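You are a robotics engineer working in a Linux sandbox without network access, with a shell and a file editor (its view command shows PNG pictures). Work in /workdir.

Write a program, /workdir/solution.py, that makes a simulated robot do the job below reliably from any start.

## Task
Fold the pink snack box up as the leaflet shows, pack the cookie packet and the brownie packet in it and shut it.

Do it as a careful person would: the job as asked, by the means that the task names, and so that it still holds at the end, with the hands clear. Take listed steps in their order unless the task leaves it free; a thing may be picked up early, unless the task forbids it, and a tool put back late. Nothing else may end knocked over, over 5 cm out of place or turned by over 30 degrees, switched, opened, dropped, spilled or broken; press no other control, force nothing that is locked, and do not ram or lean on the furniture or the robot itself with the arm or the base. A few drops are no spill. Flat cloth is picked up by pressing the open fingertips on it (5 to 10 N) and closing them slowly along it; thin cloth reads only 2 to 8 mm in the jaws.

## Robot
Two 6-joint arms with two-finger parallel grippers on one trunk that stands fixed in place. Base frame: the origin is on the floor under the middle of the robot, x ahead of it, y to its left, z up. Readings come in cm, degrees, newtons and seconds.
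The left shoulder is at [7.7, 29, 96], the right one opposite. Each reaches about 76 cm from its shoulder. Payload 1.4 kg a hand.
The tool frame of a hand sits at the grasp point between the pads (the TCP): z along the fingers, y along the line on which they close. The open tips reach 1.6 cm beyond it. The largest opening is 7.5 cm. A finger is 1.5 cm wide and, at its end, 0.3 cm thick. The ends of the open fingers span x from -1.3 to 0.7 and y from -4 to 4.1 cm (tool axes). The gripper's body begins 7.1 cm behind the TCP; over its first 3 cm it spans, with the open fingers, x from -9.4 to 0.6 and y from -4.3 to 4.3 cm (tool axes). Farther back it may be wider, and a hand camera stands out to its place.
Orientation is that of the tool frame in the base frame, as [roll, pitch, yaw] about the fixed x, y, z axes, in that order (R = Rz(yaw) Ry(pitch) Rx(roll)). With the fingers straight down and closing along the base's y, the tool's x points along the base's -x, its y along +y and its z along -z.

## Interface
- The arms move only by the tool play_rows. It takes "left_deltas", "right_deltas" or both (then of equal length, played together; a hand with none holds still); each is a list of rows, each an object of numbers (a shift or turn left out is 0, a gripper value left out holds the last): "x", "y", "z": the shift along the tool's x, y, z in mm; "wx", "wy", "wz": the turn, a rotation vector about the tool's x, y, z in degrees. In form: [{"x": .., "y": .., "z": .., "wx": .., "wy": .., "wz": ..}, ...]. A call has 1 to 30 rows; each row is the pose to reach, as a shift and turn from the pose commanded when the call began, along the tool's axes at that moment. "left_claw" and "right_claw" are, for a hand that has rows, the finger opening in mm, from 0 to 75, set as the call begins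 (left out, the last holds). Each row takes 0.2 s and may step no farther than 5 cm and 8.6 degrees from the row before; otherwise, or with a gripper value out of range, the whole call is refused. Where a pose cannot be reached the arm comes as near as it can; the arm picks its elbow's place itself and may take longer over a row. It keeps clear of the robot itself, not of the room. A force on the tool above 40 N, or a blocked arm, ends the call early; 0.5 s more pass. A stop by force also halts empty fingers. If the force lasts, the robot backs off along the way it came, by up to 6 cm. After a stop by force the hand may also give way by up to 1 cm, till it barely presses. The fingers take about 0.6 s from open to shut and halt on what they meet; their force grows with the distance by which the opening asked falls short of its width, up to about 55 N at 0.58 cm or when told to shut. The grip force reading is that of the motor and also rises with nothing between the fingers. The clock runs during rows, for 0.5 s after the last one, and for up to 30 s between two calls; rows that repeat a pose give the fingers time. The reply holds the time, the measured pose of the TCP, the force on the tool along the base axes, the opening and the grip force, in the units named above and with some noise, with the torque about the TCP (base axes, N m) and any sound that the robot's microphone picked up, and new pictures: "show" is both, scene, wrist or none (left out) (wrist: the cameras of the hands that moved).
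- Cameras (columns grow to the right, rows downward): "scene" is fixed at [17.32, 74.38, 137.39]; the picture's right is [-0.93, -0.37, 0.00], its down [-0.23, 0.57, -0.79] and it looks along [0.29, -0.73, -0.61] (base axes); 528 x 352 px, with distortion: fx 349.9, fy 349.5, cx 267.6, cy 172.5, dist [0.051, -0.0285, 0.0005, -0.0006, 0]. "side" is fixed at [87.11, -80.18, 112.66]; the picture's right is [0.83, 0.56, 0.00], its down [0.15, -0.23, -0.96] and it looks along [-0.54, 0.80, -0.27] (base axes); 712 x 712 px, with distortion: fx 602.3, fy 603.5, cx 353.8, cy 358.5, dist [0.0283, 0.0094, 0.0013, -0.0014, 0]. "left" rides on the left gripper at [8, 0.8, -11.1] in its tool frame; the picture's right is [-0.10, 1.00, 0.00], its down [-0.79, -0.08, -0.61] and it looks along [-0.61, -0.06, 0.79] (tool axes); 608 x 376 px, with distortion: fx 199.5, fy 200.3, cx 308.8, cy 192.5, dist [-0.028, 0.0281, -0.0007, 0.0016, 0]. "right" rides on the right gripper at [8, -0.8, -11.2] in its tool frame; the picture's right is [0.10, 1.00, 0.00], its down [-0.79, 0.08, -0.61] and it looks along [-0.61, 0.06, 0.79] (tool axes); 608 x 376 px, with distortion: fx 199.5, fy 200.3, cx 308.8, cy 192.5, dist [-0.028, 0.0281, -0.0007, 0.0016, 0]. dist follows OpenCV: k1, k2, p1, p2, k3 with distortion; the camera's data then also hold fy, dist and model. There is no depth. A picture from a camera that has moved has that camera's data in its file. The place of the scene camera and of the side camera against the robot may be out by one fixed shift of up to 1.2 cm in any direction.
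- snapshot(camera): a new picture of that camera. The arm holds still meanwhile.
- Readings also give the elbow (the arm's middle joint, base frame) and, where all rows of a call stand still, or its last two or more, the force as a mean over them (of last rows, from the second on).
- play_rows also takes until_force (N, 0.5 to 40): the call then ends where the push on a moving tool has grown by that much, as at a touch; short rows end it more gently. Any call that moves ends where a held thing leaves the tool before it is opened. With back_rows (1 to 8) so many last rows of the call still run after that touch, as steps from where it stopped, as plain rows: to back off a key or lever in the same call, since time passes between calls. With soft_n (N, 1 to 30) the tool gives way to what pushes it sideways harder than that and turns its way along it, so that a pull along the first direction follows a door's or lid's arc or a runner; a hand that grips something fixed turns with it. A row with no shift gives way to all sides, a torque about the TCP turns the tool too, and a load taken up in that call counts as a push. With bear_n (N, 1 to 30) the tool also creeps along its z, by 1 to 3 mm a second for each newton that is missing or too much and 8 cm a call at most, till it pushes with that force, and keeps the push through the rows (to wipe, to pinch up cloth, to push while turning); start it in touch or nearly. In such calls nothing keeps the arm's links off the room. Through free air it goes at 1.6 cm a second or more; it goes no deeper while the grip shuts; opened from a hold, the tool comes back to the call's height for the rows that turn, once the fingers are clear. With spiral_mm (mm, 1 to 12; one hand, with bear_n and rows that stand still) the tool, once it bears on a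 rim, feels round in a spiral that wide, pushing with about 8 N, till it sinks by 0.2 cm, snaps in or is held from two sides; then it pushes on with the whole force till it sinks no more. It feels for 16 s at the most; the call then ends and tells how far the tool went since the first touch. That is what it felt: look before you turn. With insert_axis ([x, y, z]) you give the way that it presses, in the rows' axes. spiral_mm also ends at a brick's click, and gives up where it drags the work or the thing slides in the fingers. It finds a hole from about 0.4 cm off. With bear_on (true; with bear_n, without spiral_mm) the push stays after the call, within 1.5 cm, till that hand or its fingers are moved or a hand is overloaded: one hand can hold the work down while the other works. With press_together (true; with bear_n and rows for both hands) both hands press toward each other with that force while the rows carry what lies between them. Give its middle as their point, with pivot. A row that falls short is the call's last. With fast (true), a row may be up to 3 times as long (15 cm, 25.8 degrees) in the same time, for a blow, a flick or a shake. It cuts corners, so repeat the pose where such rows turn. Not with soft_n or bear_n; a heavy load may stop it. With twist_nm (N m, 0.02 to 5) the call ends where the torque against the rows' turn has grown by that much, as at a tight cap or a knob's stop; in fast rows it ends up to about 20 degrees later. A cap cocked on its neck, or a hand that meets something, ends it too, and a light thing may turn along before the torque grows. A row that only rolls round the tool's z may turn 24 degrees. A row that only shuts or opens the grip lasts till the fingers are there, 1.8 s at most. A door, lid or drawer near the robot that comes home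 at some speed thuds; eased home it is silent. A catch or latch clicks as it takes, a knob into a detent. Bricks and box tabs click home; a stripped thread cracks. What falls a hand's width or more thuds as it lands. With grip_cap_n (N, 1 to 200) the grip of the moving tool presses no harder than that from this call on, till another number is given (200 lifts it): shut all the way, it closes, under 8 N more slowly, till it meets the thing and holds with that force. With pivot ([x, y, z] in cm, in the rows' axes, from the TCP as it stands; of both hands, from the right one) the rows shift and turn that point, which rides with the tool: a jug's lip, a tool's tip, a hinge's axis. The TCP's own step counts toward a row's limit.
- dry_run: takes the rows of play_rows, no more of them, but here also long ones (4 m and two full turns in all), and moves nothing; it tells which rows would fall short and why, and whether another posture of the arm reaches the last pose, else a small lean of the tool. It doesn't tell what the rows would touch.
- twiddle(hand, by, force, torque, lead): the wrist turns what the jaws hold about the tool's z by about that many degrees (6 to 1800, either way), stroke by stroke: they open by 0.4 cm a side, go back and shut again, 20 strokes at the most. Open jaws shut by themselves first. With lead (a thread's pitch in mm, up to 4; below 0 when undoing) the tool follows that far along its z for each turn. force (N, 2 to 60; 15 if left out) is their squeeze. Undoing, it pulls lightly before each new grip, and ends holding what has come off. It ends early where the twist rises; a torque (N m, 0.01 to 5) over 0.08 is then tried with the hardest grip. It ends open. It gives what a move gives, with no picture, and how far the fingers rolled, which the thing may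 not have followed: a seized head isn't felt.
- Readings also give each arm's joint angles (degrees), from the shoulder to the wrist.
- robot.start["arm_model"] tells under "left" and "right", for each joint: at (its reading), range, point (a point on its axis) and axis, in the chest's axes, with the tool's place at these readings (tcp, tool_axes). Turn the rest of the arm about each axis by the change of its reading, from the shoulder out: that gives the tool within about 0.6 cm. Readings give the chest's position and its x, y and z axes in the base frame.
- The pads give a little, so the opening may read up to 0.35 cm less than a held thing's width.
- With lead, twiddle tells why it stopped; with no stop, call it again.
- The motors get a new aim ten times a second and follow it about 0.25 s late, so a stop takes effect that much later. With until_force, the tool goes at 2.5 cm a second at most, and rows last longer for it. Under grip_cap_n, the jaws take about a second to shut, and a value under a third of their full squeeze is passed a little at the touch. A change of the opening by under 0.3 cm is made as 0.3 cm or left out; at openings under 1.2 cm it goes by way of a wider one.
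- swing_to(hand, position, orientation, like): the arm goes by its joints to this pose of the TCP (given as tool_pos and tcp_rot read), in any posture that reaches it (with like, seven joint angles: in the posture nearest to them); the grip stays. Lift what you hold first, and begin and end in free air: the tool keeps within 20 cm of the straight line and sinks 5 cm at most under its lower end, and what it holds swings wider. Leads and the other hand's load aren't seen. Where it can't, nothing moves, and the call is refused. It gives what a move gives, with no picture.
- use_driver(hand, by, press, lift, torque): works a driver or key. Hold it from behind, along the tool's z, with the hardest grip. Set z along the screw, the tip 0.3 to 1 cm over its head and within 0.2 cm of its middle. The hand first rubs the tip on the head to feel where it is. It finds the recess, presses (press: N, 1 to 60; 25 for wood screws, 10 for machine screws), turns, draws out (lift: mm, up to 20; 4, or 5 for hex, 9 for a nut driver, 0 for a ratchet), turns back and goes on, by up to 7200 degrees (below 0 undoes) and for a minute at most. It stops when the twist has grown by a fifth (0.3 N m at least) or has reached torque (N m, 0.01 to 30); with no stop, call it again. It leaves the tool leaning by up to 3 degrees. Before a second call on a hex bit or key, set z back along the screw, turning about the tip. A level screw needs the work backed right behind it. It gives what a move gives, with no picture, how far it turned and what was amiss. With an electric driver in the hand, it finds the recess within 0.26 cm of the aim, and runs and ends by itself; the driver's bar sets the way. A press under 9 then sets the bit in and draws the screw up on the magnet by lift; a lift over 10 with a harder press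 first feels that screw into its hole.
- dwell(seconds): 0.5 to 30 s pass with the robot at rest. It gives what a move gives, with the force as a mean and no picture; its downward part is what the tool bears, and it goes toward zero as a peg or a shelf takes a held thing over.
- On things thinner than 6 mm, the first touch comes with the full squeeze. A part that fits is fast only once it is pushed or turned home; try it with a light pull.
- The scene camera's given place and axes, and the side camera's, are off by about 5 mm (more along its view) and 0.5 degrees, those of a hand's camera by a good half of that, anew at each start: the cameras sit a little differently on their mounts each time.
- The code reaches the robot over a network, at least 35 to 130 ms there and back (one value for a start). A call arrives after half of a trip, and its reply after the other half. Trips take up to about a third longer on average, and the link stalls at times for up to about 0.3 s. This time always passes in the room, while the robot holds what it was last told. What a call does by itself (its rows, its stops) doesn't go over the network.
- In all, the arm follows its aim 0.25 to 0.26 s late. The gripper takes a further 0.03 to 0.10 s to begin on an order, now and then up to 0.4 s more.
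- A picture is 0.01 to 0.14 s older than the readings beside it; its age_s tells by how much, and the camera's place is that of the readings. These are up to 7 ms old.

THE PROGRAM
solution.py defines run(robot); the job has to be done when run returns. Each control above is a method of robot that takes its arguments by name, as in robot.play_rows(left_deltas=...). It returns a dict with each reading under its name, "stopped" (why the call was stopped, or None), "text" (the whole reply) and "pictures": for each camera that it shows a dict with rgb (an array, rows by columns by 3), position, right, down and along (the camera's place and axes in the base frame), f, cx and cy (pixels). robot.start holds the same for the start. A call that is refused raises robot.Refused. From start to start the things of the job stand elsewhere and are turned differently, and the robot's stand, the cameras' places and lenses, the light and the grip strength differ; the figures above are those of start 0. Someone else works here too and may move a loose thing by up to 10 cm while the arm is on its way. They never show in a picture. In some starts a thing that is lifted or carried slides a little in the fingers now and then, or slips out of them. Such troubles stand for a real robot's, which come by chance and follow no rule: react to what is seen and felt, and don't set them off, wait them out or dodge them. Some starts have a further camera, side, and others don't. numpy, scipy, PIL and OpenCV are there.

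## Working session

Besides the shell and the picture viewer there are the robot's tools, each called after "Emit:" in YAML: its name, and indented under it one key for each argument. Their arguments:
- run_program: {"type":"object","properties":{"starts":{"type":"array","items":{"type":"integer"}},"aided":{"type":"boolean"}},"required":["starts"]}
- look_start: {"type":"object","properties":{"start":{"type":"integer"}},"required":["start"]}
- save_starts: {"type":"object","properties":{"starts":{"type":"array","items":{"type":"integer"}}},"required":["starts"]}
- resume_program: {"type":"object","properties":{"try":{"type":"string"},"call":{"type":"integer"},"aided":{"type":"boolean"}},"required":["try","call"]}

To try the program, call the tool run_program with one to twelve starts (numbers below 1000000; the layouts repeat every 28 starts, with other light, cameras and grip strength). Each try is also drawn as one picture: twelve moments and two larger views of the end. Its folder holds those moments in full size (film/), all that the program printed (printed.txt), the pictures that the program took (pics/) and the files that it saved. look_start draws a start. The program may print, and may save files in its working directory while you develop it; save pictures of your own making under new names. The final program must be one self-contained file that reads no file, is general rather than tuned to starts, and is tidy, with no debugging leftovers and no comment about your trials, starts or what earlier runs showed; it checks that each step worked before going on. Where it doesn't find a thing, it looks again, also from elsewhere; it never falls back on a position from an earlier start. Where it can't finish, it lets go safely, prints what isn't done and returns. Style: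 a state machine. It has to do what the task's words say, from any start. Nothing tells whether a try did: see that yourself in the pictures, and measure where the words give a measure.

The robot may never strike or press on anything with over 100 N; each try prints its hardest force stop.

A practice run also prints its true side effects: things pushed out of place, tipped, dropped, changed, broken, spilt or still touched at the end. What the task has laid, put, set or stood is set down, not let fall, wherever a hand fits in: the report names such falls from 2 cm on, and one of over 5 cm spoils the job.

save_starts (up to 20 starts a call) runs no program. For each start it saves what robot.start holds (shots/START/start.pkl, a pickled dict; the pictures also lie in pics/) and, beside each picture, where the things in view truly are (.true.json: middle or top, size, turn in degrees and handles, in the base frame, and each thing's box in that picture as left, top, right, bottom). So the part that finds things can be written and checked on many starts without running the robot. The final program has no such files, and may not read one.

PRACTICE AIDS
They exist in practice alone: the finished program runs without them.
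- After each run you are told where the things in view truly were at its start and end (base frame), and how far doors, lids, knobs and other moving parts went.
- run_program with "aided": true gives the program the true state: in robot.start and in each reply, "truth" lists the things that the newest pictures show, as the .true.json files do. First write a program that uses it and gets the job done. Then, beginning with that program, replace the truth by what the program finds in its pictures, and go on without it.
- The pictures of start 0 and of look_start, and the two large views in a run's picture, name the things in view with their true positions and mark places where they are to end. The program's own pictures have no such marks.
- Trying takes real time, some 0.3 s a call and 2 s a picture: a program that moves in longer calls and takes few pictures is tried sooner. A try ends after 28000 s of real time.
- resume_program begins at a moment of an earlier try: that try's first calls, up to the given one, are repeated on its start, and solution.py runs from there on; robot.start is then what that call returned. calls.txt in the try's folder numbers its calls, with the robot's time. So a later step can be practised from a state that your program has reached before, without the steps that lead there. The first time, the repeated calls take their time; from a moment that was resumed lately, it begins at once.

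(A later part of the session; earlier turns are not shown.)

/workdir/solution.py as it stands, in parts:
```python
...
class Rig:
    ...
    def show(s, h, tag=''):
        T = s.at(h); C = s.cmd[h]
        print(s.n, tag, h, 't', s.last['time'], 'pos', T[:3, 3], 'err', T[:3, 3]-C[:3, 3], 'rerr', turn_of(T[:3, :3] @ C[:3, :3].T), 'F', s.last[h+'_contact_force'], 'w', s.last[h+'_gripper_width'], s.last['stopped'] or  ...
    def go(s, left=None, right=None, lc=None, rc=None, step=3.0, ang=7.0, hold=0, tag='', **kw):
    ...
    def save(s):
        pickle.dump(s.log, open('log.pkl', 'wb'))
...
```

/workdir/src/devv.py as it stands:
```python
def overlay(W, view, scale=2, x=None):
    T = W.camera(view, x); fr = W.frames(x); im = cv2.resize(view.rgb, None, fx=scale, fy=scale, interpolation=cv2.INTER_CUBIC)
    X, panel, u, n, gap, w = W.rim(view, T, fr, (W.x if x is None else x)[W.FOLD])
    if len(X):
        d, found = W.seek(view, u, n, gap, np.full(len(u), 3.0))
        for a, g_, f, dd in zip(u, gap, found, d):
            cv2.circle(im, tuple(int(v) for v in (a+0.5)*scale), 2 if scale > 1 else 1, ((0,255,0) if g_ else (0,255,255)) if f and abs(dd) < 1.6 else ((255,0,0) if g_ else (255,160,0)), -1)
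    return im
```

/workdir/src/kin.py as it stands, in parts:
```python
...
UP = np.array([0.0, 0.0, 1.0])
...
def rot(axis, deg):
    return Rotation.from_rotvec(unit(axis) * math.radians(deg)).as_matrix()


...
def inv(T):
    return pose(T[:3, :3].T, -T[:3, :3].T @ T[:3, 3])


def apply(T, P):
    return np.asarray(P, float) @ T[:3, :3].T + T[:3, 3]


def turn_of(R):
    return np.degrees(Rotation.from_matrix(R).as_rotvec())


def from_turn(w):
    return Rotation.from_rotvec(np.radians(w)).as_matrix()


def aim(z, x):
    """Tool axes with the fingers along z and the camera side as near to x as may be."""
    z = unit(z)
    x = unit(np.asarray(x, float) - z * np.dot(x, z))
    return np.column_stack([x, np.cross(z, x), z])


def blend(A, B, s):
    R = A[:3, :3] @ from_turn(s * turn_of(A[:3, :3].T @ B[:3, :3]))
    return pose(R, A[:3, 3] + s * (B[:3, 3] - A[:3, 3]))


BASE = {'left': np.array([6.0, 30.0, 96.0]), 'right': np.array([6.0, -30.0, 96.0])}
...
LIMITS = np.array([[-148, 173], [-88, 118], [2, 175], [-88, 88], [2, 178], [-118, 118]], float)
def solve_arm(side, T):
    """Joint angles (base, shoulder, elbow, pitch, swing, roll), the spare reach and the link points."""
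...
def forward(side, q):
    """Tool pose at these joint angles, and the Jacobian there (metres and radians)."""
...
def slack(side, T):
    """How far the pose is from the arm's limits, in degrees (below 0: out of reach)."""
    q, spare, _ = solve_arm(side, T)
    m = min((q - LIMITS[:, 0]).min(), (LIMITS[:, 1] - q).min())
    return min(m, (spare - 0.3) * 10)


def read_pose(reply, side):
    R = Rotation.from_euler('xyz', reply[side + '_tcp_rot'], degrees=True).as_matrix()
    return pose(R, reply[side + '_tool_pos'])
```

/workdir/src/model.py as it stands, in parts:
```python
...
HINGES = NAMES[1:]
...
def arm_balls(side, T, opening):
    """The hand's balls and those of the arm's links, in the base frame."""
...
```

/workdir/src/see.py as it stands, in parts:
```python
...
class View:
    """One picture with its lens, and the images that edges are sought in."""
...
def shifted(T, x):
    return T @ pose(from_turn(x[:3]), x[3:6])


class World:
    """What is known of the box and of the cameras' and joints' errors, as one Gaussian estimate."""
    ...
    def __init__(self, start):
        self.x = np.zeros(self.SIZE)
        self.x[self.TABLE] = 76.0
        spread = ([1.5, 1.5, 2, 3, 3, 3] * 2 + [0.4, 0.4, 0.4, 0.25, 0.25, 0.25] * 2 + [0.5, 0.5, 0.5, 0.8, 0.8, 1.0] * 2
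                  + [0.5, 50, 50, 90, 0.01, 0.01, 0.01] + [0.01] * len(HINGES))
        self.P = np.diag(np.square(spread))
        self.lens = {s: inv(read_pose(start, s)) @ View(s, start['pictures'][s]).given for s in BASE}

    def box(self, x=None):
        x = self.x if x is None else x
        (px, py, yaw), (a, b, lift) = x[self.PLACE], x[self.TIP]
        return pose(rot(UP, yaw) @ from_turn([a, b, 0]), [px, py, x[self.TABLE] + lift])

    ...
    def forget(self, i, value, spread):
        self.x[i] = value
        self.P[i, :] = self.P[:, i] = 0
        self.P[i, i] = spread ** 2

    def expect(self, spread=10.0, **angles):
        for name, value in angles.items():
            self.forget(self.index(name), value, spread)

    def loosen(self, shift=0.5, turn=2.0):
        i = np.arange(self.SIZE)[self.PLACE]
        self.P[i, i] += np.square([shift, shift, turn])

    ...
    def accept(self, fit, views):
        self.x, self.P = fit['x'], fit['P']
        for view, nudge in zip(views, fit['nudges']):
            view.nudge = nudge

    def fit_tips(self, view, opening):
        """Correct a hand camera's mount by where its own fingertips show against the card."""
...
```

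View /workdir/v/a.png

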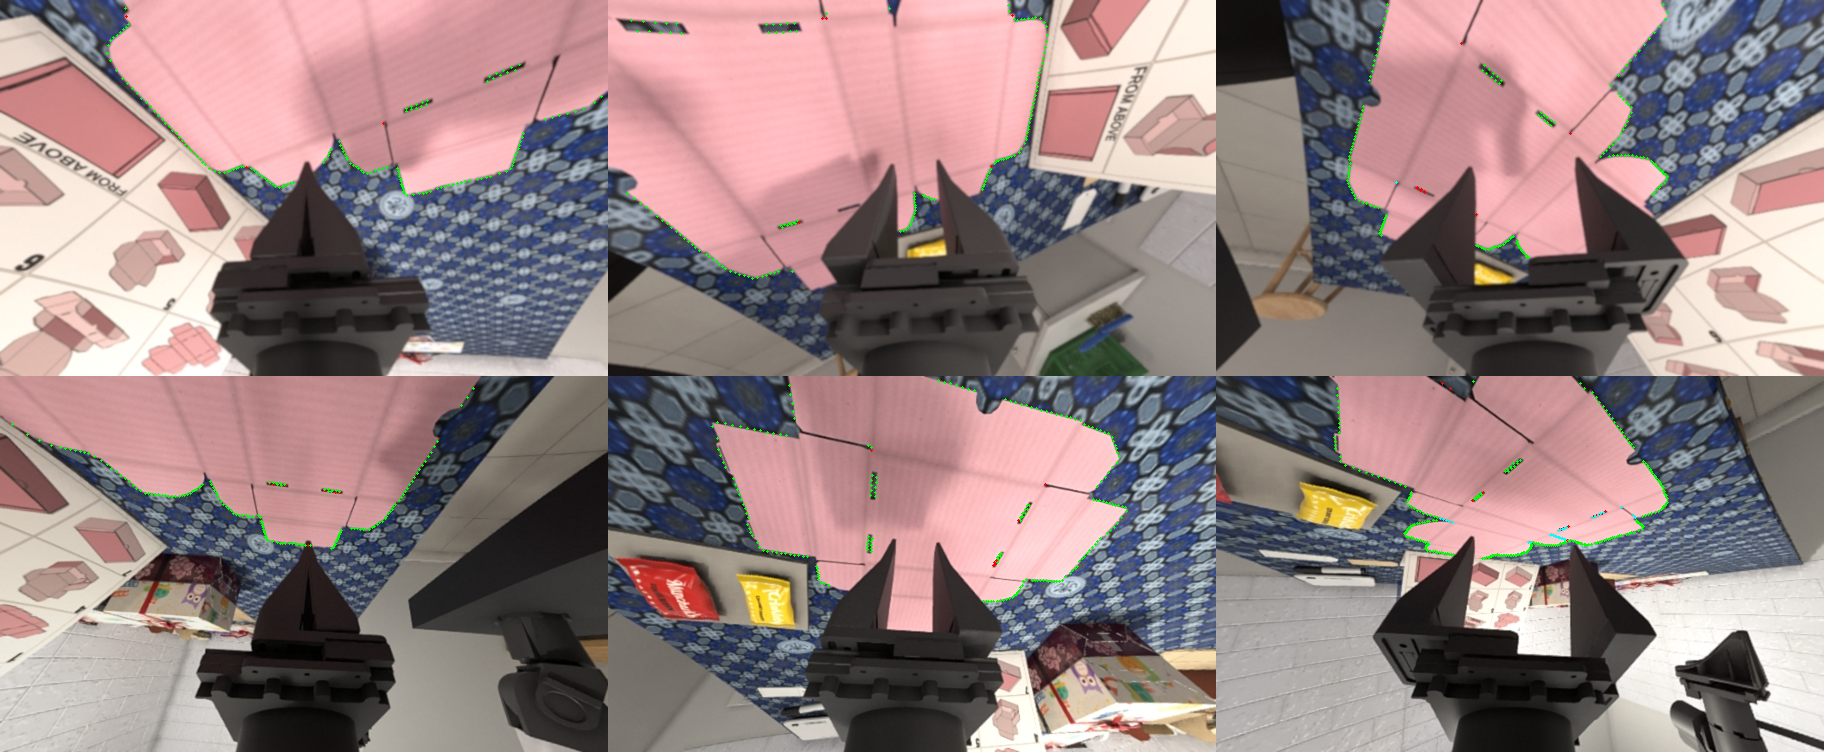

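```bash
cd /workdir; cat > src/arm.py <<'E'


# ---------------------------------------------------------------- moving
STIFFNESS = np.array([80.0, 80.0, 80.0, 10.0, 10.0, 10.0]) * math.pi / 180    # N m per degree
FRICTION = np.array([0.27, 0.9, 0.75, 0.72, 0.75, 0.66])                      # degrees of lag
TIP = np.array([0.0, 0.0, 1.6])


class Step:
    """A pose to pass through, with the force that the fingertips are to exert there."""

    def __init__(self, T, force=(0, 0, 0), at=TIP):
        self.T, self.force, self.at = T, np.array(force, float), np.array(at, float)

    def toward(self, other, s):
        at = other.at if other.force.any() else self.at
        A, B = self.T @ pose(None, at), other.T @ pose(None, at)
        return Step(blend(A, B, s) @ pose(None, -at), self.force + s * (other.force - self.force), at)


class Arm:
    """Turns true poses and forces into commands for a soft arm with joint friction."""

    def __init__(self, side, world, start):
        self.side, self.world = side, world
        self.command = read_pose(start, side)
        self.joints = solve_arm(side, self.command)[0]
        self.opening = start[side + '_gripper_width']
        self.lag, self.sag = np.zeros(6), np.zeros(6)
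        self.nudge, self.nudged_at = np.zeros(6), self.joints
        self.wanted = self.joints
        self.goal = Step(self.pose())

    def local(self, joints):
        """The part of the last picture's correction that still holds at these joint angles."""
        fade = math.exp(-np.sum(((joints - self.nudged_at) / 40.0) ** 2))
        M = shifted(self.world.lens[self.side], self.world.x[World.MOUNT[self.side]])
        return shifted(M, self.nudge * fade) @ inv(M)

    def pose(self):
        return forward(self.side, self.joints + self.world.x[World.OFFSET[self.side]])[0] @ self.local(self.joints)

    def joints_for(self, T):
        offset = self.world.x[World.OFFSET[self.side]]
        q = solve_arm(self.side, T)[0] - offset
        return solve_arm(self.side, T @ inv(self.local(q)))[0] - offset

    def strain(self, q, step):
        T, J = forward(self.side, q)
        return J.T @ np.r_[step.force, np.cross(T[:3, :3] @ step.at / 100, step.force)] / STIFFNESS

    def plan(self, steps):
        commands = []
        for step in steps:
            q = self.joints_for(step.T)
            self.lag = np.clip(self.lag + 8 * (q - self.wanted), -FRICTION, FRICTION)
            self.wanted, self.goal = q, step
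            aimed = np.clip(q + self.lag + self.sag + self.strain(q, step), LIMITS[:, 0] + 0.5, LIMITS[:, 1] - 0.5)
            commands.append(forward(self.side, aimed)[0])
        return commands

    def rows(self, commands):
        back, rows = inv(self.command), []
        for T in commands:
            D = back @ T
            rows.append(dict(zip(('x', 'y', 'z', 'wx', 'wy', 'wz'), map(float, np.r_[D[:3, 3] * 10, turn_of(D[:3, :3])]))))
        self.command = commands[-1]
        return rows

    def learn_sag(self):
        """In free air, what is left between the wanted and the reached joint angles is sag."""
        error = self.wanted - self.joints
        self.sag = np.clip(self.sag + error * (np.abs(self.lag) > 0.8 * FRICTION), -1.0, 1.0)
        self.wanted = self.joints

    def force(self):
        """The force that the fingertips exert, from how far the joints stand off their command."""
        T, J = forward(self.side, self.joints)
        off = solve_arm(self.side, self.command)[0] - self.joints - self.sag - self.lag
        lever = T[:3, :3] @ self.goal.at / 100
        A = (J[:3] + np.cross(J[3:].T, lever).T).T / STIFFNESS[:, None]
        return np.linalg.lstsq(A, off, rcond=None)[0]


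class Rig:
    """The robot's two arms and cameras, and what has been seen with them."""

    def __init__(self, robot):
        self.robot, self.reply = robot, robot.start
        self.world = World(robot.start)
        self.arms = {s: Arm(s, self.world, robot.start) for s in BASE}
        self.heard = []

    def take(self, reply):
        self.reply = reply
        for side, arm in self.arms.items():
            arm.joints = solve_arm(side, read_pose(reply, side))[0]
            arm.opening = reply[side + '_gripper_width']
        return reply

    def swing(self, side, T):
        arm = self.arms[side]
        q = arm.joints_for(T)
        C = forward(side, q)[0]
        angles = Rotation.from_matrix(C[:3, :3]).as_euler('xyz', degrees=True)
        self.take(self.robot.swing_to(hand=side, position=C[:3, 3].tolist(), orientation=angles.tolist()))
        arm.command, arm.goal, arm.wanted = C, Step(T), arm.joints
        arm.lag, arm.sag = np.clip(q - arm.joints, -FRICTION, FRICTION), np.zeros(6)

    def move(self, paths, speed=12.0, turn=30.0, claws=None, rest=1, **options):
        """Lead the hands through these steps together; speed in cm and turn in degrees a second."""
        claws = claws or {}
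        paths = {s: [p if isinstance(p, Step) else Step(p) for p in (path if isinstance(path, list) else [path])]
                 for s, path in paths.items()}
        for side in claws:
            paths.setdefault(side, [self.arms[side].goal])
        count = max(len(p) for p in paths.values())
        paths = {s: [self.arms[s].goal] + p + [p[-1]] * (count - len(p)) for s, p in paths.items()}
        shares = [max(max(np.linalg.norm(apply(p[i].T, TIP) - apply(p[i + 1].T, TIP)) / speed,
                          np.linalg.norm(turn_of(p[i].T[:3, :3].T @ p[i + 1].T[:3, :3])) / turn,
                          np.linalg.norm(p[i].force - p[i + 1].force) / 15, 1e-3) for p in paths.values()) / 0.2
                  for i in range(count)]
        ends = np.r_[0, np.cumsum(shares)]
        marks = np.interp(np.linspace(0, ends[-1], math.ceil(ends[-1]) + 1)[1:], ends, np.arange(count + 1))
        parts = [(min(int(m), count - 1), m - min(int(m), count - 1)) for m in marks] + [(count - 1, 1.0)] * rest
        commands = {s: self.arms[s].plan([p[i].toward(p[i + 1], k) for i, k in parts]) for s, p in paths.items()}
        return self.play(commands, claws, **options)

    def play(self, commands, claws, **options):
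        dense = {s: [] for s in commands}
        for i in range(len(next(iter(commands.values())))):
            last = {s: dense[s][-1] if i else self.arms[s].command for s in commands}
            n = max(math.ceil(max(np.linalg.norm(last[s][:3, 3] - c[i][:3, 3]) / 4.8,
                                  np.linalg.norm(turn_of(last[s][:3, :3].T @ c[i][:3, :3])) / 8.3, 0.1))
                    for s, c in commands.items())
            for s, c in commands.items():
                dense[s] += [blend(last[s], c[i], (k + 1) / n) for k in range(n)]
        for k in range(0, len(next(iter(dense.values()))), 30):
            call = {s + '_deltas': self.arms[s].rows(c[k:k + 30]) for s, c in dense.items()}
            call.update({s + '_claw': float(np.clip(w * 10, 0, 75)) for s, w in claws.items()})
            if self.take(self.robot.play_rows(**call, **options))['stopped']:
                for side in commands:
                    arm = self.arms[side]
                    arm.command, arm.wanted, arm.goal = read_pose(self.reply, side), arm.joints, Step(arm.pose())
                return False
        return True

    def miss(self, side):
        arm = self.arms[side]
        return apply(arm.goal.T, arm.goal.at) - apply(arm.pose(), arm.goal.at)

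    def settle(self, side, within=0.12, tries=3):
        """In free air: correct the command until the fingertips are where they should be."""
        arm = self.arms[side]
        for _ in range(tries):
            arm.learn_sag()
            if np.linalg.norm(self.miss(side)) < within:
                break
            self.play({side: arm.plan([arm.goal] * 2)}, {})

    def balls(self):
        return np.vstack([arm_balls(s, a.pose(), a.opening) for s, a in self.arms.items()])

    def view(self, camera):
        view = View(camera, self.robot.snapshot(camera=camera)['pictures'][camera])
        if camera in BASE:
            arm = self.arms[camera]
            view.joints = arm.joints = solve_arm(camera, view.given @ inv(self.world.lens[camera]))[0]
        view.balls = self.balls()
        return view

    def adopt(self, fit, views):
        self.world.accept(fit, views)
        for view in views:
            if view.name in BASE:
                self.arms[view.name].nudge, self.arms[view.name].nudged_at = view.nudge, view.joints

    def look(self, *cameras):
        views = [self.view(c) for c in cameras]
        for view in views:
            if view.name in BASE:
                self.world.fit_tips(view, self.arms[view.name].opening)
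        fit = self.world.fit(views)
        self.adopt(fit, views)
        return fit, views
E
cat > src/dev.py <<'E'
import pickle, os, builtins
from PIL import Image
np.set_printoptions(precision=2, suppress=True, linewidth=160)
_out = open('out.txt', 'w') if 'runs' in os.getcwd() else None
def print(*a, **k):
    builtins.print(*a, file=_out, flush=True)
TRUE = {'front wall':'front','back wall':'back','right front ear':'ear_fR','left front ear':'ear_fL','right back ear':'ear_bR','left back ear':'ear_bL','right outer wall':'outerR','left outer wall':'outerL','right wall top':'topR','left wall top':'topL','right inner wall':'innerR','left inner wall':'innerL','lid':'lid','right lid wing':'wingR','left lid wing':'wingL','tuck flap':'tuck'}
def truth_of(rep):
    out = {}
    for t in rep.get('truth') or []:
        n = t['name']
        out['box' if n == 'pink snack box' else TRUE.get(n[15:], n)] = t
    return out
def tline(rep, only=None):
    t = truth_of(rep); b = t.get('box')
    return (f"[{b['centre'][0]},{b['centre'][1]} {b['yaw']:.0f}" + (f" t{b['tilt']} z{b['centre'][2]}" if b['tilt'] else '') + '] ' if b else '') + ' '.join(f"{k}={t[k]['now']:.0f}" for k in HINGES if k in t and abs(t[k]['now']) > 0.5)
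class Spy:
    def __init__(s, robot): s.robot = robot; s.start = robot.start; s.log = [dict(robot.start, call='start', n=0)]; s.n = 0; s.rig = None
    def __getattr__(s, name):
        def f(**k):
            r = getattr(s.robot, name)(**k); s.n += 1
            e = dict(r, call=name, n=s.n, wall=time.time())
            if s.rig: e['cmd'] = {h: a.command.copy() for h, a in s.rig.arms.items()}; e['x'] = s.rig.world.x.copy(); e['P'] = s.rig.world.P.astype('f4') if name == 'snapshot' else None
            s.log.append(e)
            if r.get('stopped'): print(s.n, 'STOP', r['stopped'])
            for l in r['text'].split('\n'):
                if ('sound' in l or 'heard' in l or 'click' in l or 'thud' in l or 'short' in l) : print(s.n, '  >>', l[:150])
            return r
        return f
def brief(g, h, tag='', at=None):
    a = g.arms[h]; B = g.world.box(); at = a.goal.at if at is None else at
    print(g.robot.n, tag, h[0], 'tip', np.round(apply(inv(B) @ a.pose(), at), 2), 'F', np.round(B[:3, :3].T @ a.force(), 1), 'w', round(a.opening, 1), tline(g.reply))
def use_truth(g, spread=2.0):
    for k, t in truth_of(g.reply).items():
        if k in HINGES: g.world.expect(spread if abs(t['now']) > 0.5 else 0.3, **{k: t['now']})
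def shot(g, *cams, tag=''):
    fit, views = g.look(*cams)
    for v in views: Image.fromarray(overlay(g.world, v, 1)).save(f'o{g.robot.n:03d}_{v.name}_{tag}.jpg', quality=90)
    return fit
def down(p, yaw=0, tilt=0, head=None):
    R = rot(UP, yaw) @ np.diag([-1.0, 1, -1]); a = math.radians(yaw if head is None else head)
    return pose(rot([math.sin(a), -math.cos(a), 0], tilt) @ R, p)
def tip(R, p, off=TIP): return pose(R, np.asarray(p, float) - R @ np.asarray(off, float))
def dev_begin(g):
    W = g.world; b = truth_of(g.reply)['box']
    for i, v in zip(range(37, 40), (*b['centre'][:2], b['yaw'])): W.forget(i, v, 0.4)
    for h in BASE: g.swing(h, g.arms[h].pose())
    c = np.array(b['centre'])
    for h, sg in (('right', -1), ('left', 1)):
        hd = math.degrees(math.atan2(c[1]-sg*30, c[0]-6)); dist = math.hypot(c[1]-sg*30, c[0]-6); t0 = np.clip((dist-38)*2, 8, 35)
        if h == 'right': g.move({'left': down((28, 42, 97))}, speed=20)
        for k, (yaw, z, w) in enumerate(((0, 12, 7.5), (55, 9, 0), (-55, 9, 7.5))):
            T = down(c + (0, 0, z), hd+yaw, t0, hd); T[:3, 3] += -T[:3, 0]*[3, 3, 0]
            g.move({h: T}, speed=20, turn=40, claws={h: w}); f = shot(g, h, tag='cal')
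        if h == 'right': g.move({'right': down((30, -22, 95), 30, 10)}, speed=20, turn=40)
    print('cal', W.x[:12], W.x[36:40])
def run(robot):
    s = Spy(robot); g = Rig(s); s.rig = g
    try: exp(g)
    finally: pickle.dump(s.log, open('log.pkl', 'wb'))
E
cat > mk.sh <<'E'
#!/bin/bash
cat src/kin.py src/model.py src/see.py src/arm.py src/devv.py src/dev.py "$@" > solution.py; python3 -m py_compile solution.py
E
cat > fake.py <<'E'
# kinematic stand-in: checks that a program runs and that its poses are reachable
import pickle, sys, json, numpy as np
import solution as S
from scipy.spatial.transform import Rotation
class Fake:
    def __init__(s,st):
        s.start=pickle.load(open(f'shots/{st}/start.pkl','rb'))
        s.start['truth']=json.load(open(f'shots/{st}/pics/000_scene.true.json'))['things']
        s.r=dict(s.start); s.T={h:S.read_pose(s.r,h) for h in S.BASE}; s.t=0; s.n=0
        s.lens={h:S.inv(s.T[h])@S.View(h,s.r['pictures'][h]).given for h in S.BASE}
    def rep(s):
        for h,T in s.T.items(): s.r[h+'_tool_pos']=T[:3,3].tolist(); s.r[h+'_tcp_rot']=Rotation.from_matrix(T[:3,:3]).as_euler('xyz',degrees=True).tolist()
        s.r['time']=s.t; s.n+=1; return dict(s.r)
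    def play_rows(s,**k):
        P={}
        for h in S.BASE:
            if h+'_deltas' in k:
                P[h]=[s.T[h]@S.pose(S.from_turn([r['wx'],r['wy'],r['wz']]),np.array([r['x'],r['y'],r['z']])/10) for r in k[h+'_deltas']]
                w=min(P[h],key=lambda T:S.slack(h,T))
                if S.slack(h,w)<2: print('call',s.n+1,h,'slack',round(S.slack(h,w),1),S.solve_arm(h,w)[0].round())
                s.T[h]=P[h][-1]; n=len(P[h])
            if h+'_claw' in k: s.r[h+'_gripper_width']=k[h+'_claw']/10
        g=99;lo=99;sh=99
        for i in range(n):
            a,b=(S.arm_balls(h,P[h][i] if h in P else s.T[h],s.r[h+'_gripper_width']) for h in S.BASE)
            g=min(g,(np.linalg.norm(a[:,None,:3]-b[None,:,:3],axis=-1)-a[:,3:]-b[:,3]).min())
            c=np.vstack([a[42:-8],b[42:-8]]); lo=min(lo,(c[:,2]-c[:,3]-76).min())
            sh=min(sh,(np.hypot(np.maximum(c[:,0]-14,0),np.maximum(c[:,2]-89.5,0))-c[:,3]).min())
        if g<1 or lo<0.5 or sh<2: print('call',s.n+1,'arms gap %.1f table %.1f shelf %.1f'%(g,lo,sh))
        s.t+=0.2*n+0.6; return s.rep()
    def swing_to(s,hand,position,orientation):
        s.T[hand]=S.pose(Rotation.from_euler('xyz',orientation,degrees=True).as_matrix(),position); return s.rep()
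    def snapshot(s,camera):
        p=dict(s.start['pictures'][camera]); p['rgb']=p['rgb']*0; s.n+=1; s.t+=1.5
        if camera in S.BASE:
            C=s.T[camera]@s.lens[camera]; p.update(position=C[:3,3],right=C[:3,0],down=C[:3,1],along=C[:3,2])
        return dict(pictures={camera:p},text='',stopped=None)
    def dwell(s,seconds): s.t+=seconds; return s.rep()
S.brief=lambda *a,**k:None
S.shot=lambda g,*c,**k:[g.robot.snapshot(camera=x) for x in c]
f=Fake(int(sys.argv[1])); s=S.Spy(f); g=S.Rig(s); S.exp(g); print('time',f.t,'calls',f.n)
E
cat > e4.py <<'E'
def exp(g):
    dev_begin(g); Wd = g.world
    W = lambda *p: apply(Wd.box(), p)
    D = lambda *v: Wd.box()[:3,:3] @ np.array(v, float)
    g.move({'left': down((34,24,90))}, speed=20)
    Rr = aim(D(-0.55,0.15,-0.8), D(1,0,0)); o=(0.6,0,1.6)
    g.move({'right': tip(Rr, W(7,3,3), o)}, claws={'right':0}, speed=20); brief(g,'right',at=o); g.settle('right'); brief(g,'right',at=o)
    g.move({'right': Step(tip(Rr, W(7,3,0.26), o),(0,0,-2),o)}, speed=3); brief(g,'right')
    g.move({'right': Step(tip(Rr, W(7,3,0.26), o),(0,0,-14),o)}, speed=3); brief(g,'right')
    Wd.loosen(0.2,0.5)
    lean = math.radians(20); X=-6
    Rl = aim(D(0,math.sin(lean),-math.cos(lean)), D(-1,0,0))
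    sgn = 1 if Rl[2,1] < 0 else -1
    off = (0, sgn*2.0, 1.6)
    S = lambda y,z,fy=0,fz=0: Step(tip(Rl, W(X,y,z), off), D(0,fy,fz), off)
    g.move({'left': S(-12,2.5)}, claws={'left':4}, speed=15); g.settle('left'); brief(g,'left'); shot(g,'left'); brief(g,'left')
    g.move({'left': S(-11.9,0.8)}, speed=3); brief(g,'left'); g.settle('left'); brief(g,'left')
    g.move({'left': S(-11.9,0.05,0,-2)}, speed=2); brief(g,'left'); shot(g,'left'); brief(g,'left')
    for y,fy in ((-11.5,1),(-11.5,3),(-11.5,6)):
        g.move({'left': S(y,0.05,fy,-0.5)}, speed=2); brief(g,'left',fy)
    shot(g,'left'); brief(g,'left')
    def arc(a, r, f=0): return S(-6.15-r*math.cos(math.radians(a)), r*math.sin(math.radians(a)), f)
    for a,r,f in ((3,5.3,6),(6,5.3,5),(10,5.2,4),(15,5.1,2),(25,4.8,0),(45,4.3,0)):
        g.move({'left': arc(a,r,f)}, speed=2); brief(g,'left',a)
    use_truth(g); shot(g,'left')
    for top in (50,70,90,110):
        g.move({'left': [arc(a,4.0) for a in range(45,top+1,5)]}, speed=4); brief(g,'left',top)
        g.move({'left': [arc(a,4.3) for a in range(top,14,-5)]}, speed=4); brief(g,'left','back')
        g.take(g.robot.dwell(seconds=4)); brief(g,'left','dwell')
    use_truth(g); shot(g,'left','scene')
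    g.take(g.robot.dwell(seconds=30)); brief(g,'left','dwell')
E
./mk.sh e4.py; python3 fake.py 21
```

```text
cal [0. 0. 0. 0. 0. 0. 0. 0. 0. 0. 0. 0.] [ 76.   37.5   7.9 -97. ]
call 23 arms gap 17.0 table -0.3 shelf 14.3
call 24 arms gap 7.2 table -0.3 shelf 5.0
call 25 arms gap 7.4 table -0.3 shelf 5.9
call 26 arms gap 7.3 table -0.3 shelf 4.7
call 27 arms gap 7.4 table -0.3 shelf 5.9
call 29 arms gap 6.4 table -0.3 shelf 5.4
call 30 arms gap 6.4 table -0.3 shelf 5.3
call 31 arms gap 6.4 table -0.3 shelf 5.4
call 32 arms gap 6.4 table -0.3 shelf 5.3
call 33 arms gap 6.3 table -0.3 shelf 5.0
call 35 arms gap 5.3 table -0.3 shelf 6.5
call 36 arms gap 5.0 table -0.3 shelf 7.0
call 37 arms gap 5.1 table -0.3 shelf 7.7
call 39 arms gap 5.9 table -0.3 shelf 8.3
call 40 arms gap 6.0 table -0.3 shelf 8.1
call 41 arms gap 6.1 table -0.3 shelf 8.1
call 42 arms gap 6.2 table -0.3 shelf 7.6
call 43 arms gap 6.4 table -0.3 shelf 7.3
call 44 arms gap 6.7 table -0.3 shelf 7.6
call 46 arms gap 6.6 table -0.3 shelf 8.9
call 47 arms gap 6.0 table -0.3 shelf 6.9
call 49 arms gap 6.3 table -0.3 shelf 8.0
call 50 arms gap 6.0 table -0.3 shelf 6.9
call 52 arms gap 6.3 table -0.3 shelf 8.0
call 53 arms gap 6.0 table -0.3 shelf 6.9
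call 55 arms gap 5.9 table -0.3 shelf 8.0
call 56 arms gap 6.0 table -0.3 shelf 6.9
time 141.2 calls 60
```

```bash
cd /workdir && ls && cat mk.sh && wc -l src/*.py e4.py && cat e4.py
```

```text
__pycache__
an1.py
an2.py
cal.pkl
cal0.py
cal1.py
e1.py
e2.py
e3.py
e4.py
fake.py
fing.pkl
fing.py
fing2.py
geo.py
last.sh
mk.sh
mont.py
ortho.npy
ov.py
pics
polys.py
runs
shots
solution.py
src
start0
t1.py
top.py
v
#!/bin/bash
cat src/kin.py src/model.py src/see.py src/arm.py src/devv.py src/dev.py "$@" > solution.py; python3 -m py_compile solution.py
  185 src/arm.py
   60 src/dev.py
   25 src/dev0.py
    8 src/devv.py
  118 src/kin.py
  137 src/model.py
   67 src/rig0.py
  277 src/see.py
   31 e4.py
  908 total
def exp(g):
    dev_begin(g); Wd = g.world
    W = lambda *p: apply(Wd.box(), p)
    D = lambda *v: Wd.box()[:3,:3] @ np.array(v, float)
    g.move({'left': down((34,24,90))}, speed=20)
    Rr = aim(D(-0.55,0.15,-0.8), D(1,0,0)); o=(0.6,0,1.6)
    g.move({'right': tip(Rr, W(7,3,3), o)}, claws={'right':0}, speed=20); brief(g,'right',at=o); g.settle('right'); brief(g,'right',at=o)
    g.move({'right': Step(tip(Rr, W(7,3,0.26), o),(0,0,-2),o)}, speed=3); brief(g,'right')
    g.move({'right': Step(tip(Rr, W(7,3,0.26), o),(0,0,-14),o)}, speed=3); brief(g,'right')
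    Wd.loosen(0.2,0.5)
    lean = math.radians(20); X=-6
    Rl = aim(D(0,math.sin(lean),-math.cos(lean)), D(-1,0,0))
    sgn = 1 if Rl[2,1] < 0 else -1
    off = (0, sgn*2.0, 1.6)
    S = lambda y,z,fy=0,fz=0: Step(tip(Rl, W(X,y,z), off), D(0,fy,fz), off)
    g.move({'left': S(-12,2.5)}, claws={'left':4}, speed=15); g.settle('left'); brief(g,'left'); shot(g,'left'); brief(g,'left')
    g.move({'left': S(-11.9,0.8)}, speed=3); brief(g,'left'); g.settle('left'); brief(g,'left')
    g.move({'left': S(-11.9,0.05,0,-2)}, speed=2); brief(g,'left'); shot(g,'left'); brief(g,'left')
    for y,fy in ((-11.5,1),(-11.5,3),(-11.5,6)):
        g.move({'left': S(y,0.05,fy,-0.5)}, speed=2); brief(g,'left',fy)
    shot(g,'left'); brief(g,'left')
    def arc(a, r, f=0): return S(-6.15-r*math.cos(math.radians(a)), r*math.sin(math.radians(a)), f)
    for a,r,f in ((3,5.3,6),(6,5.3,5),(10,5.2,4),(15,5.1,2),(25,4.8,0),(45,4.3,0)):
        g.move({'left': arc(a,r,f)}, speed=2); brief(g,'left',a)
    use_truth(g); shot(g,'left')
    for top in (50,70,90,110):
        g.move({'left': [arc(a,4.0) for a in range(45,top+1,5)]}, speed=4); brief(g,'left',top)
        g.move({'left': [arc(a,4.3) for a in range(top,14,-5)]}, speed=4); brief(g,'left','back')
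        g.take(g.robot.dwell(seconds=4)); brief(g,'left','dwell')
    use_truth(g); shot(g,'left','scene')
    g.take(g.robot.dwell(seconds=30)); brief(g,'left','dwell')
```

```bash
cd /workdir && cat src/kin.py src/model.py
```

```text
import math
import time

import cv2
import numpy as np
from scipy.spatial.transform import Rotation

UP = np.array([0.0, 0.0, 1.0])


def unit(v):
    v = np.asarray(v, float)
    return v / np.linalg.norm(v)


def rot(axis, deg):
    return Rotation.from_rotvec(unit(axis) * math.radians(deg)).as_matrix()


def pose(R=None, p=(0, 0, 0)):
    T = np.eye(4)
    if R is not None:
        T[:3, :3] = R
    T[:3, 3] = p
    return T


def inv(T):
    return pose(T[:3, :3].T, -T[:3, :3].T @ T[:3, 3])


def apply(T, P):
    return np.asarray(P, float) @ T[:3, :3].T + T[:3, 3]


def turn_of(R):
    return np.degrees(Rotation.from_matrix(R).as_rotvec())


def from_turn(w):
    return Rotation.from_rotvec(np.radians(w)).as_matrix()


def aim(z, x):
    """Tool axes with the fingers along z and the camera side as near to x as may be."""
    z = unit(z)
    x = unit(np.asarray(x, float) - z * np.dot(x, z))
    return np.column_stack([x, np.cross(z, x), z])


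def blend(A, B, s):
    R = A[:3, :3] @ from_turn(s * turn_of(A[:3, :3].T @ B[:3, :3]))
    return pose(R, A[:3, 3] + s * (B[:3, 3] - A[:3, 3]))


BASE = {'left': np.array([6.0, 30.0, 96.0]), 'right': np.array([6.0, -30.0, 96.0])}
UPPER, FORE, FORE_BEND, LINK4, LINK6, TOOL_OFF = 26.4, 25.22, 13.77, 7.4, 16.65, 4.4
LIMITS = np.array([[-148, 173], [-88, 118], [2, 175], [-88, 88], [2, 178], [-118, 118]], float)


def solve_arm(side, T):
    """Joint angles (base, shoulder, elbow, pitch, swing, roll), the spare reach and the link points."""
    x, z, p = T[:3, 0], T[:3, 2], T[:3, 3]
    W = p - TOOL_OFF * x - LINK6 * z - BASE[side]
    a = math.atan2(W[1], W[0])
    r = np.array([math.cos(a), math.sin(a), 0.0])
    n = np.array([-r[1], r[0], 0.0])
    swing = math.asin(np.clip(z @ n, -1, 1))
    dip = math.atan2(-z[2], z @ r)
    d = math.cos(dip) * r - math.sin(dip) * UP
    P = W - LINK4 * d - 2.0 * r
    u, v = P @ r, P[2]
    L = math.hypot(u, v)
    spare = UPPER + FORE - L
    c = np.clip((L * L - UPPER ** 2 - FORE ** 2) / (2 * UPPER * FORE), -1, 1)
    bend = math.acos(c)
    lean = math.atan2(u, v) - math.atan2(FORE * math.sin(bend), UPPER + FORE * c)
    q2, q3 = math.degrees(lean), math.degrees(bend) + FORE_BEND
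    q4 = math.degrees(dip) + 90 - q2 - q3
    x0 = np.cross(n, d)
    q6 = math.degrees(math.atan2(np.cross(x0, x) @ z, x0 @ x))
    q = np.array([math.degrees(a), q2, q3, q4, 90 + math.degrees(swing), q6])
    S = BASE[side] + 2.0 * r
    elbow = S + UPPER * (math.sin(lean) * r + math.cos(lean) * UP)
    return q, spare, np.array([S, elbow, S + P, BASE[side] + W])


def forward(side, q):
    """Tool pose at these joint angles, and the Jacobian there (metres and radians)."""
    a, q2, q3, q4, q5, q6 = np.radians(q)
    r = np.array([math.cos(a), math.sin(a), 0.0])
    n = np.array([-r[1], r[0], 0.0])
    S = BASE[side] + 2.0 * r
    E = S + UPPER * (math.sin(q2) * r + math.cos(q2) * UP)
    b = q2 + q3 - math.radians(FORE_BEND)
    P = E + FORE * (math.sin(b) * r + math.cos(b) * UP)
    dip = q2 + q3 + q4 - math.pi / 2
    d = math.cos(dip) * r - math.sin(dip) * UP
    W = P + LINK4 * d
    z = math.sin(q5) * d - math.cos(q5) * n
    x0 = np.cross(n, d)
    x = math.cos(q6) * x0 + math.sin(q6) * np.cross(z, x0)
    T = pose(np.column_stack([x, np.cross(z, x), z]), W + TOOL_OFF * x + LINK6 * z)
    axes = np.array([UP, n, n, n, -x0, z])
    points = np.array([BASE[side], S, E, P, W, W])
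    return T, np.vstack([np.cross(axes, T[:3, 3] - points).T / 100, axes.T])


def slack(side, T):
    """How far the pose is from the arm's limits, in degrees (below 0: out of reach)."""
    q, spare, _ = solve_arm(side, T)
    m = min((q - LIMITS[:, 0]).min(), (LIMITS[:, 1] - q).min())
    return min(m, (spare - 0.3) * 10)


def read_pose(reply, side):
    R = Rotation.from_euler('xyz', reply[side + '_tcp_rot'], degrees=True).as_matrix()
    return pose(R, reply[side + '_tool_pos'])


# ---------------------------------------------------------------- the box
# Box frame: x along the long walls, y toward the lid, z up from the table; cm.
CARD = 0.26
HALF_X, HALF_Y, WALL = 8.83, 6.15, 5.33


def _mirror(points):
    return [(-x, y) for x, y in points[::-1]]


def _panels():
    """name: (parent, point on the crease, axis of the fold, outline on the flat blank)."""
    arc = [(math.cos(a), -11.48 + math.sin(a)) for a in np.radians([180, 135, 90, 45, 0])]
    tuck = [(7.33, 23.45), (7.33, 26.2), (6.8, 27.4), (5.6, 27.95)]
    P = {'base': (None, (0, 0), (1, 0), [(-8.83, -6.15), (8.83, -6.15), (8.83, 6.15), (-8.83, 6.15)]),
         'front': ('base', (0, -6.15), (-1, 0),
                   [(-8.5, -11.48)] + arc + [(8.5, -11.48), (8.5, -6.15), (-8.5, -6.15)]),
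         'back': ('base', (0, 6.15), (1, 0), [(-8.5, 6.15), (8.5, 6.15), (8.5, 11.48), (-8.5, 11.48)]),
         'lid': ('back', (0, 11.48), (1, 0), [(-7.69, 11.48), (7.69, 11.48), (7.69, 23.45), (-7.69, 23.45)]),
         'tuck': ('lid', (0, 23.45), (1, 0), tuck + _mirror(tuck))}
    ear = [(8.5, 6.5), (13.8, 6.5), (14.2, 6.9), (14.2, 9.7), (11.7, 11.08), (8.5, 11.3)]
    inner = [(14.81, -5.95), (19.9, -5.68), (19.9, -4.4), (20.17, -4.2), (20.17, -2.3), (19.9, -2.1)]
    wing = [(7.69, 11.7), (8.5, 11.8), (9.2, 12.2), (10.2, 13.27), (11.25, 14.85), (12.12, 16.75),
            (12.12, 21.25), (7.69, 22.8)]
    for s, sign in (('R', 1), ('L', -1)):
        for name, parent, x, outline in (
                ('ear_f', 'front', 8.5, [(a, -b) for a, b in ear[::-1]]),
                ('ear_b', 'back', 8.5, ear),
                ('outer', 'base', 8.83, [(8.83, -6.28), (14.14, -6.28), (14.14, 6.28), (8.83, 6.28)]),
                ('top', 'outer' + s, 14.14, [(14.14, -5.98), (14.81, -5.98), (14.81, 5.98), (14.14, 5.98)]),
                ('inner', 'top' + s, 14.81, inner + [(a, -b) for a, b in inner[::-1]]),
                ('wing', 'lid', 7.69, wing)):
            P[name + s] = (parent, (sign * x, 0), (0, -sign), outline if sign > 0 else _mirror(outline))
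    return P


PANELS = _panels()
NAMES = list(PANELS)
HINGES = NAMES[1:]
PARENT = [-1] + [NAMES.index(PANELS[n][0]) for n in HINGES]
PIVOT = np.array([[*PANELS[n][1], CARD / 2] for n in NAMES])
AXIS = np.array([[*PANELS[n][2], 0.0] for n in NAMES])
OUTLINE = [np.array(PANELS[n][3], float) for n in NAMES]
CARRIES = np.eye(len(NAMES), dtype=bool)
for _k in range(1, len(NAMES)):
    CARRIES[:, _k] |= CARRIES[:, PARENT[_k]]


def panel_frames(B, angles):
    """For each panel, the map from the flat blank to where the panel is."""
    frames = [B]
    for k in range(1, len(NAMES)):
        R = rot(AXIS[k], angles[k - 1])
        frames.append(frames[PARENT[k]] @ pose(R, PIVOT[k] - R @ PIVOT[k]))
    return np.array(frames)


def fold_state(**angles):
    return np.array([float(angles.get(n, angles.get(n[:-1], 0.0))) for n in HINGES])


def inside(outline, P):
    a, b = outline, np.roll(outline, -1, 0)
    x, y = P[:, :1], P[:, 1:2]
    crosses = (a[:, 1] > y) != (b[:, 1] > y)
    at = a[:, 0] + (y - a[:, 1]) * (b[:, 0] - a[:, 0]) / (b[:, 1] - a[:, 1] + 1e-12)
    return (crosses & (x < at)).sum(1) % 2 == 1


def _edge_points(spacing=0.45):
    """Points on the panels' rims: panel, place, outward normal, and the panel joined there (-1: cut edge)."""
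    rows = []
    slots = [np.array([(x - 0.22, y - 1.2), (x - 0.22, y + 1.2), (x + 0.22, y + 1.2), (x + 0.22, y - 1.2)])
             for x in (-8.13, 8.13) for y in (-3.25, 3.25)]
    for k, outline in list(enumerate(OUTLINE)) + [(0, s) for s in slots]:
        for a, b in zip(outline, np.roll(outline, -1, 0)):
            length = np.linalg.norm(b - a)
            if length < 0.9:
                continue
            n = np.array([b[1] - a[1], a[0] - b[0]]) / length
            for s in np.linspace(0.3, length - 0.3, max(2, int(length / spacing))):
                p = a + (b - a) * s / length
                joined = [j for j in range(len(NAMES)) if (PARENT[j] == k or PARENT[k] == j)
                          and inside(OUTLINE[j], (p + 0.05 * n)[None])[0]]
                near = any(inside(OUTLINE[j], (p + 0.3 * n)[None])[0] for j in range(len(NAMES)) if j != k)
                if joined and PARENT[k] == joined[0]:
                    continue
                rows.append([k, *p, CARD / 2, *n, 0, joined[0] if joined else -1, near, not any(outline is o for o in OUTLINE)])
    rows = np.array(rows, float)
    return rows[:, 0].astype(int), rows[:, 1:4], rows[:, 4:7], rows[:, 7].astype(int), rows[:, 9] > 0


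RIM_PANEL, RIM_POINT, RIM_NORMAL, RIM_JOINED, RIM_SLOT = _edge_points()


def first_hit(frames, eye, targets):
    """Along the rays from the eye through the targets: the first panel met, and at what share of the way."""
    share = np.full(len(targets), np.inf)
    panel = np.full(len(targets), -1)
    for k, F in enumerate(frames):
        e = (eye - F[:3, 3]) @ F[:3, :3]
        d = (targets - eye) @ F[:3, :3]
        for z in (0.0, CARD):
            s = (z - e[2]) / np.where(np.abs(d[:, 2]) < 1e-9, 1e-9, d[:, 2])
            P = e[:2] + d[:, :2] * s[:, None]
            i = np.nonzero((s > 0) & (s < share) & (P > OUTLINE[k].min(0)).all(1) & (P < OUTLINE[k].max(0)).all(1))[0]
            i = i[inside(OUTLINE[k], P[i])]
            share[i], panel[i] = s[i], k
    return panel, share


# ---------------------------------------------------------------- the hand
def hand_balls(opening):
    """Balls (x, y, z, radius in the tool frame) that cover the fingers, the gripper and its camera."""
    balls = []
    for sign in (-1, 1):
        for z, xs, r in ((1.4, (0.4, -0.4), 0.22), (0.7, (0.45, -0.2, -0.8), 0.25), (0.0, (0.5, -0.4, -1.2), 0.28),
                         (-0.8, (0.55, -0.5, -1.6), 0.38), (-1.8, (0.5, -0.8, -2.0), 0.6),
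                         (-3.0, (0.3, -1.2, -2.6), 0.85), (-4.4, (0.1, -1.8, -3.7), 1.15),
                         (-5.8, (0.0, -2.5, -5.0, -7.5), 1.2)):
            balls += [(x, sign * (opening / 2 + r), z, r) for x in xs]
    balls += [(x, y, -7.9, 1.6) for x in (-0.6, -3.1, -5.7, -8.2) for y in (-3.3, -1.1, 1.1, 3.3)]
    balls += [(-4.4, 0, z, 3.4) for z in (-11, -14, -16.7)]
    balls += [(x, 0, -11.5, 0.8) for x in (0.5, 2.5, 4.5, 6.3)] + [(8.2, 0, -11.4, 1.7)]
    return np.array(balls)


def arm_balls(side, T, opening):
    """The hand's balls and those of the arm's links, in the base frame."""
    hand = hand_balls(opening)
    S, E, P, W = solve_arm(side, T)[2]
    links = [(*(W + (P - W) * s), 3.8) for s in (0.5, 1.0)]
    links += [(*(P + (E - P) * s), 3.8) for s in np.linspace(0.15, 1, 7)]
    links += [(*(E + (S - E) * s), 4.5) for s in np.linspace(0.15, 1, 6)]
    return np.vstack([np.c_[apply(T, hand[:, :3]), hand[:, 3]], links])
```

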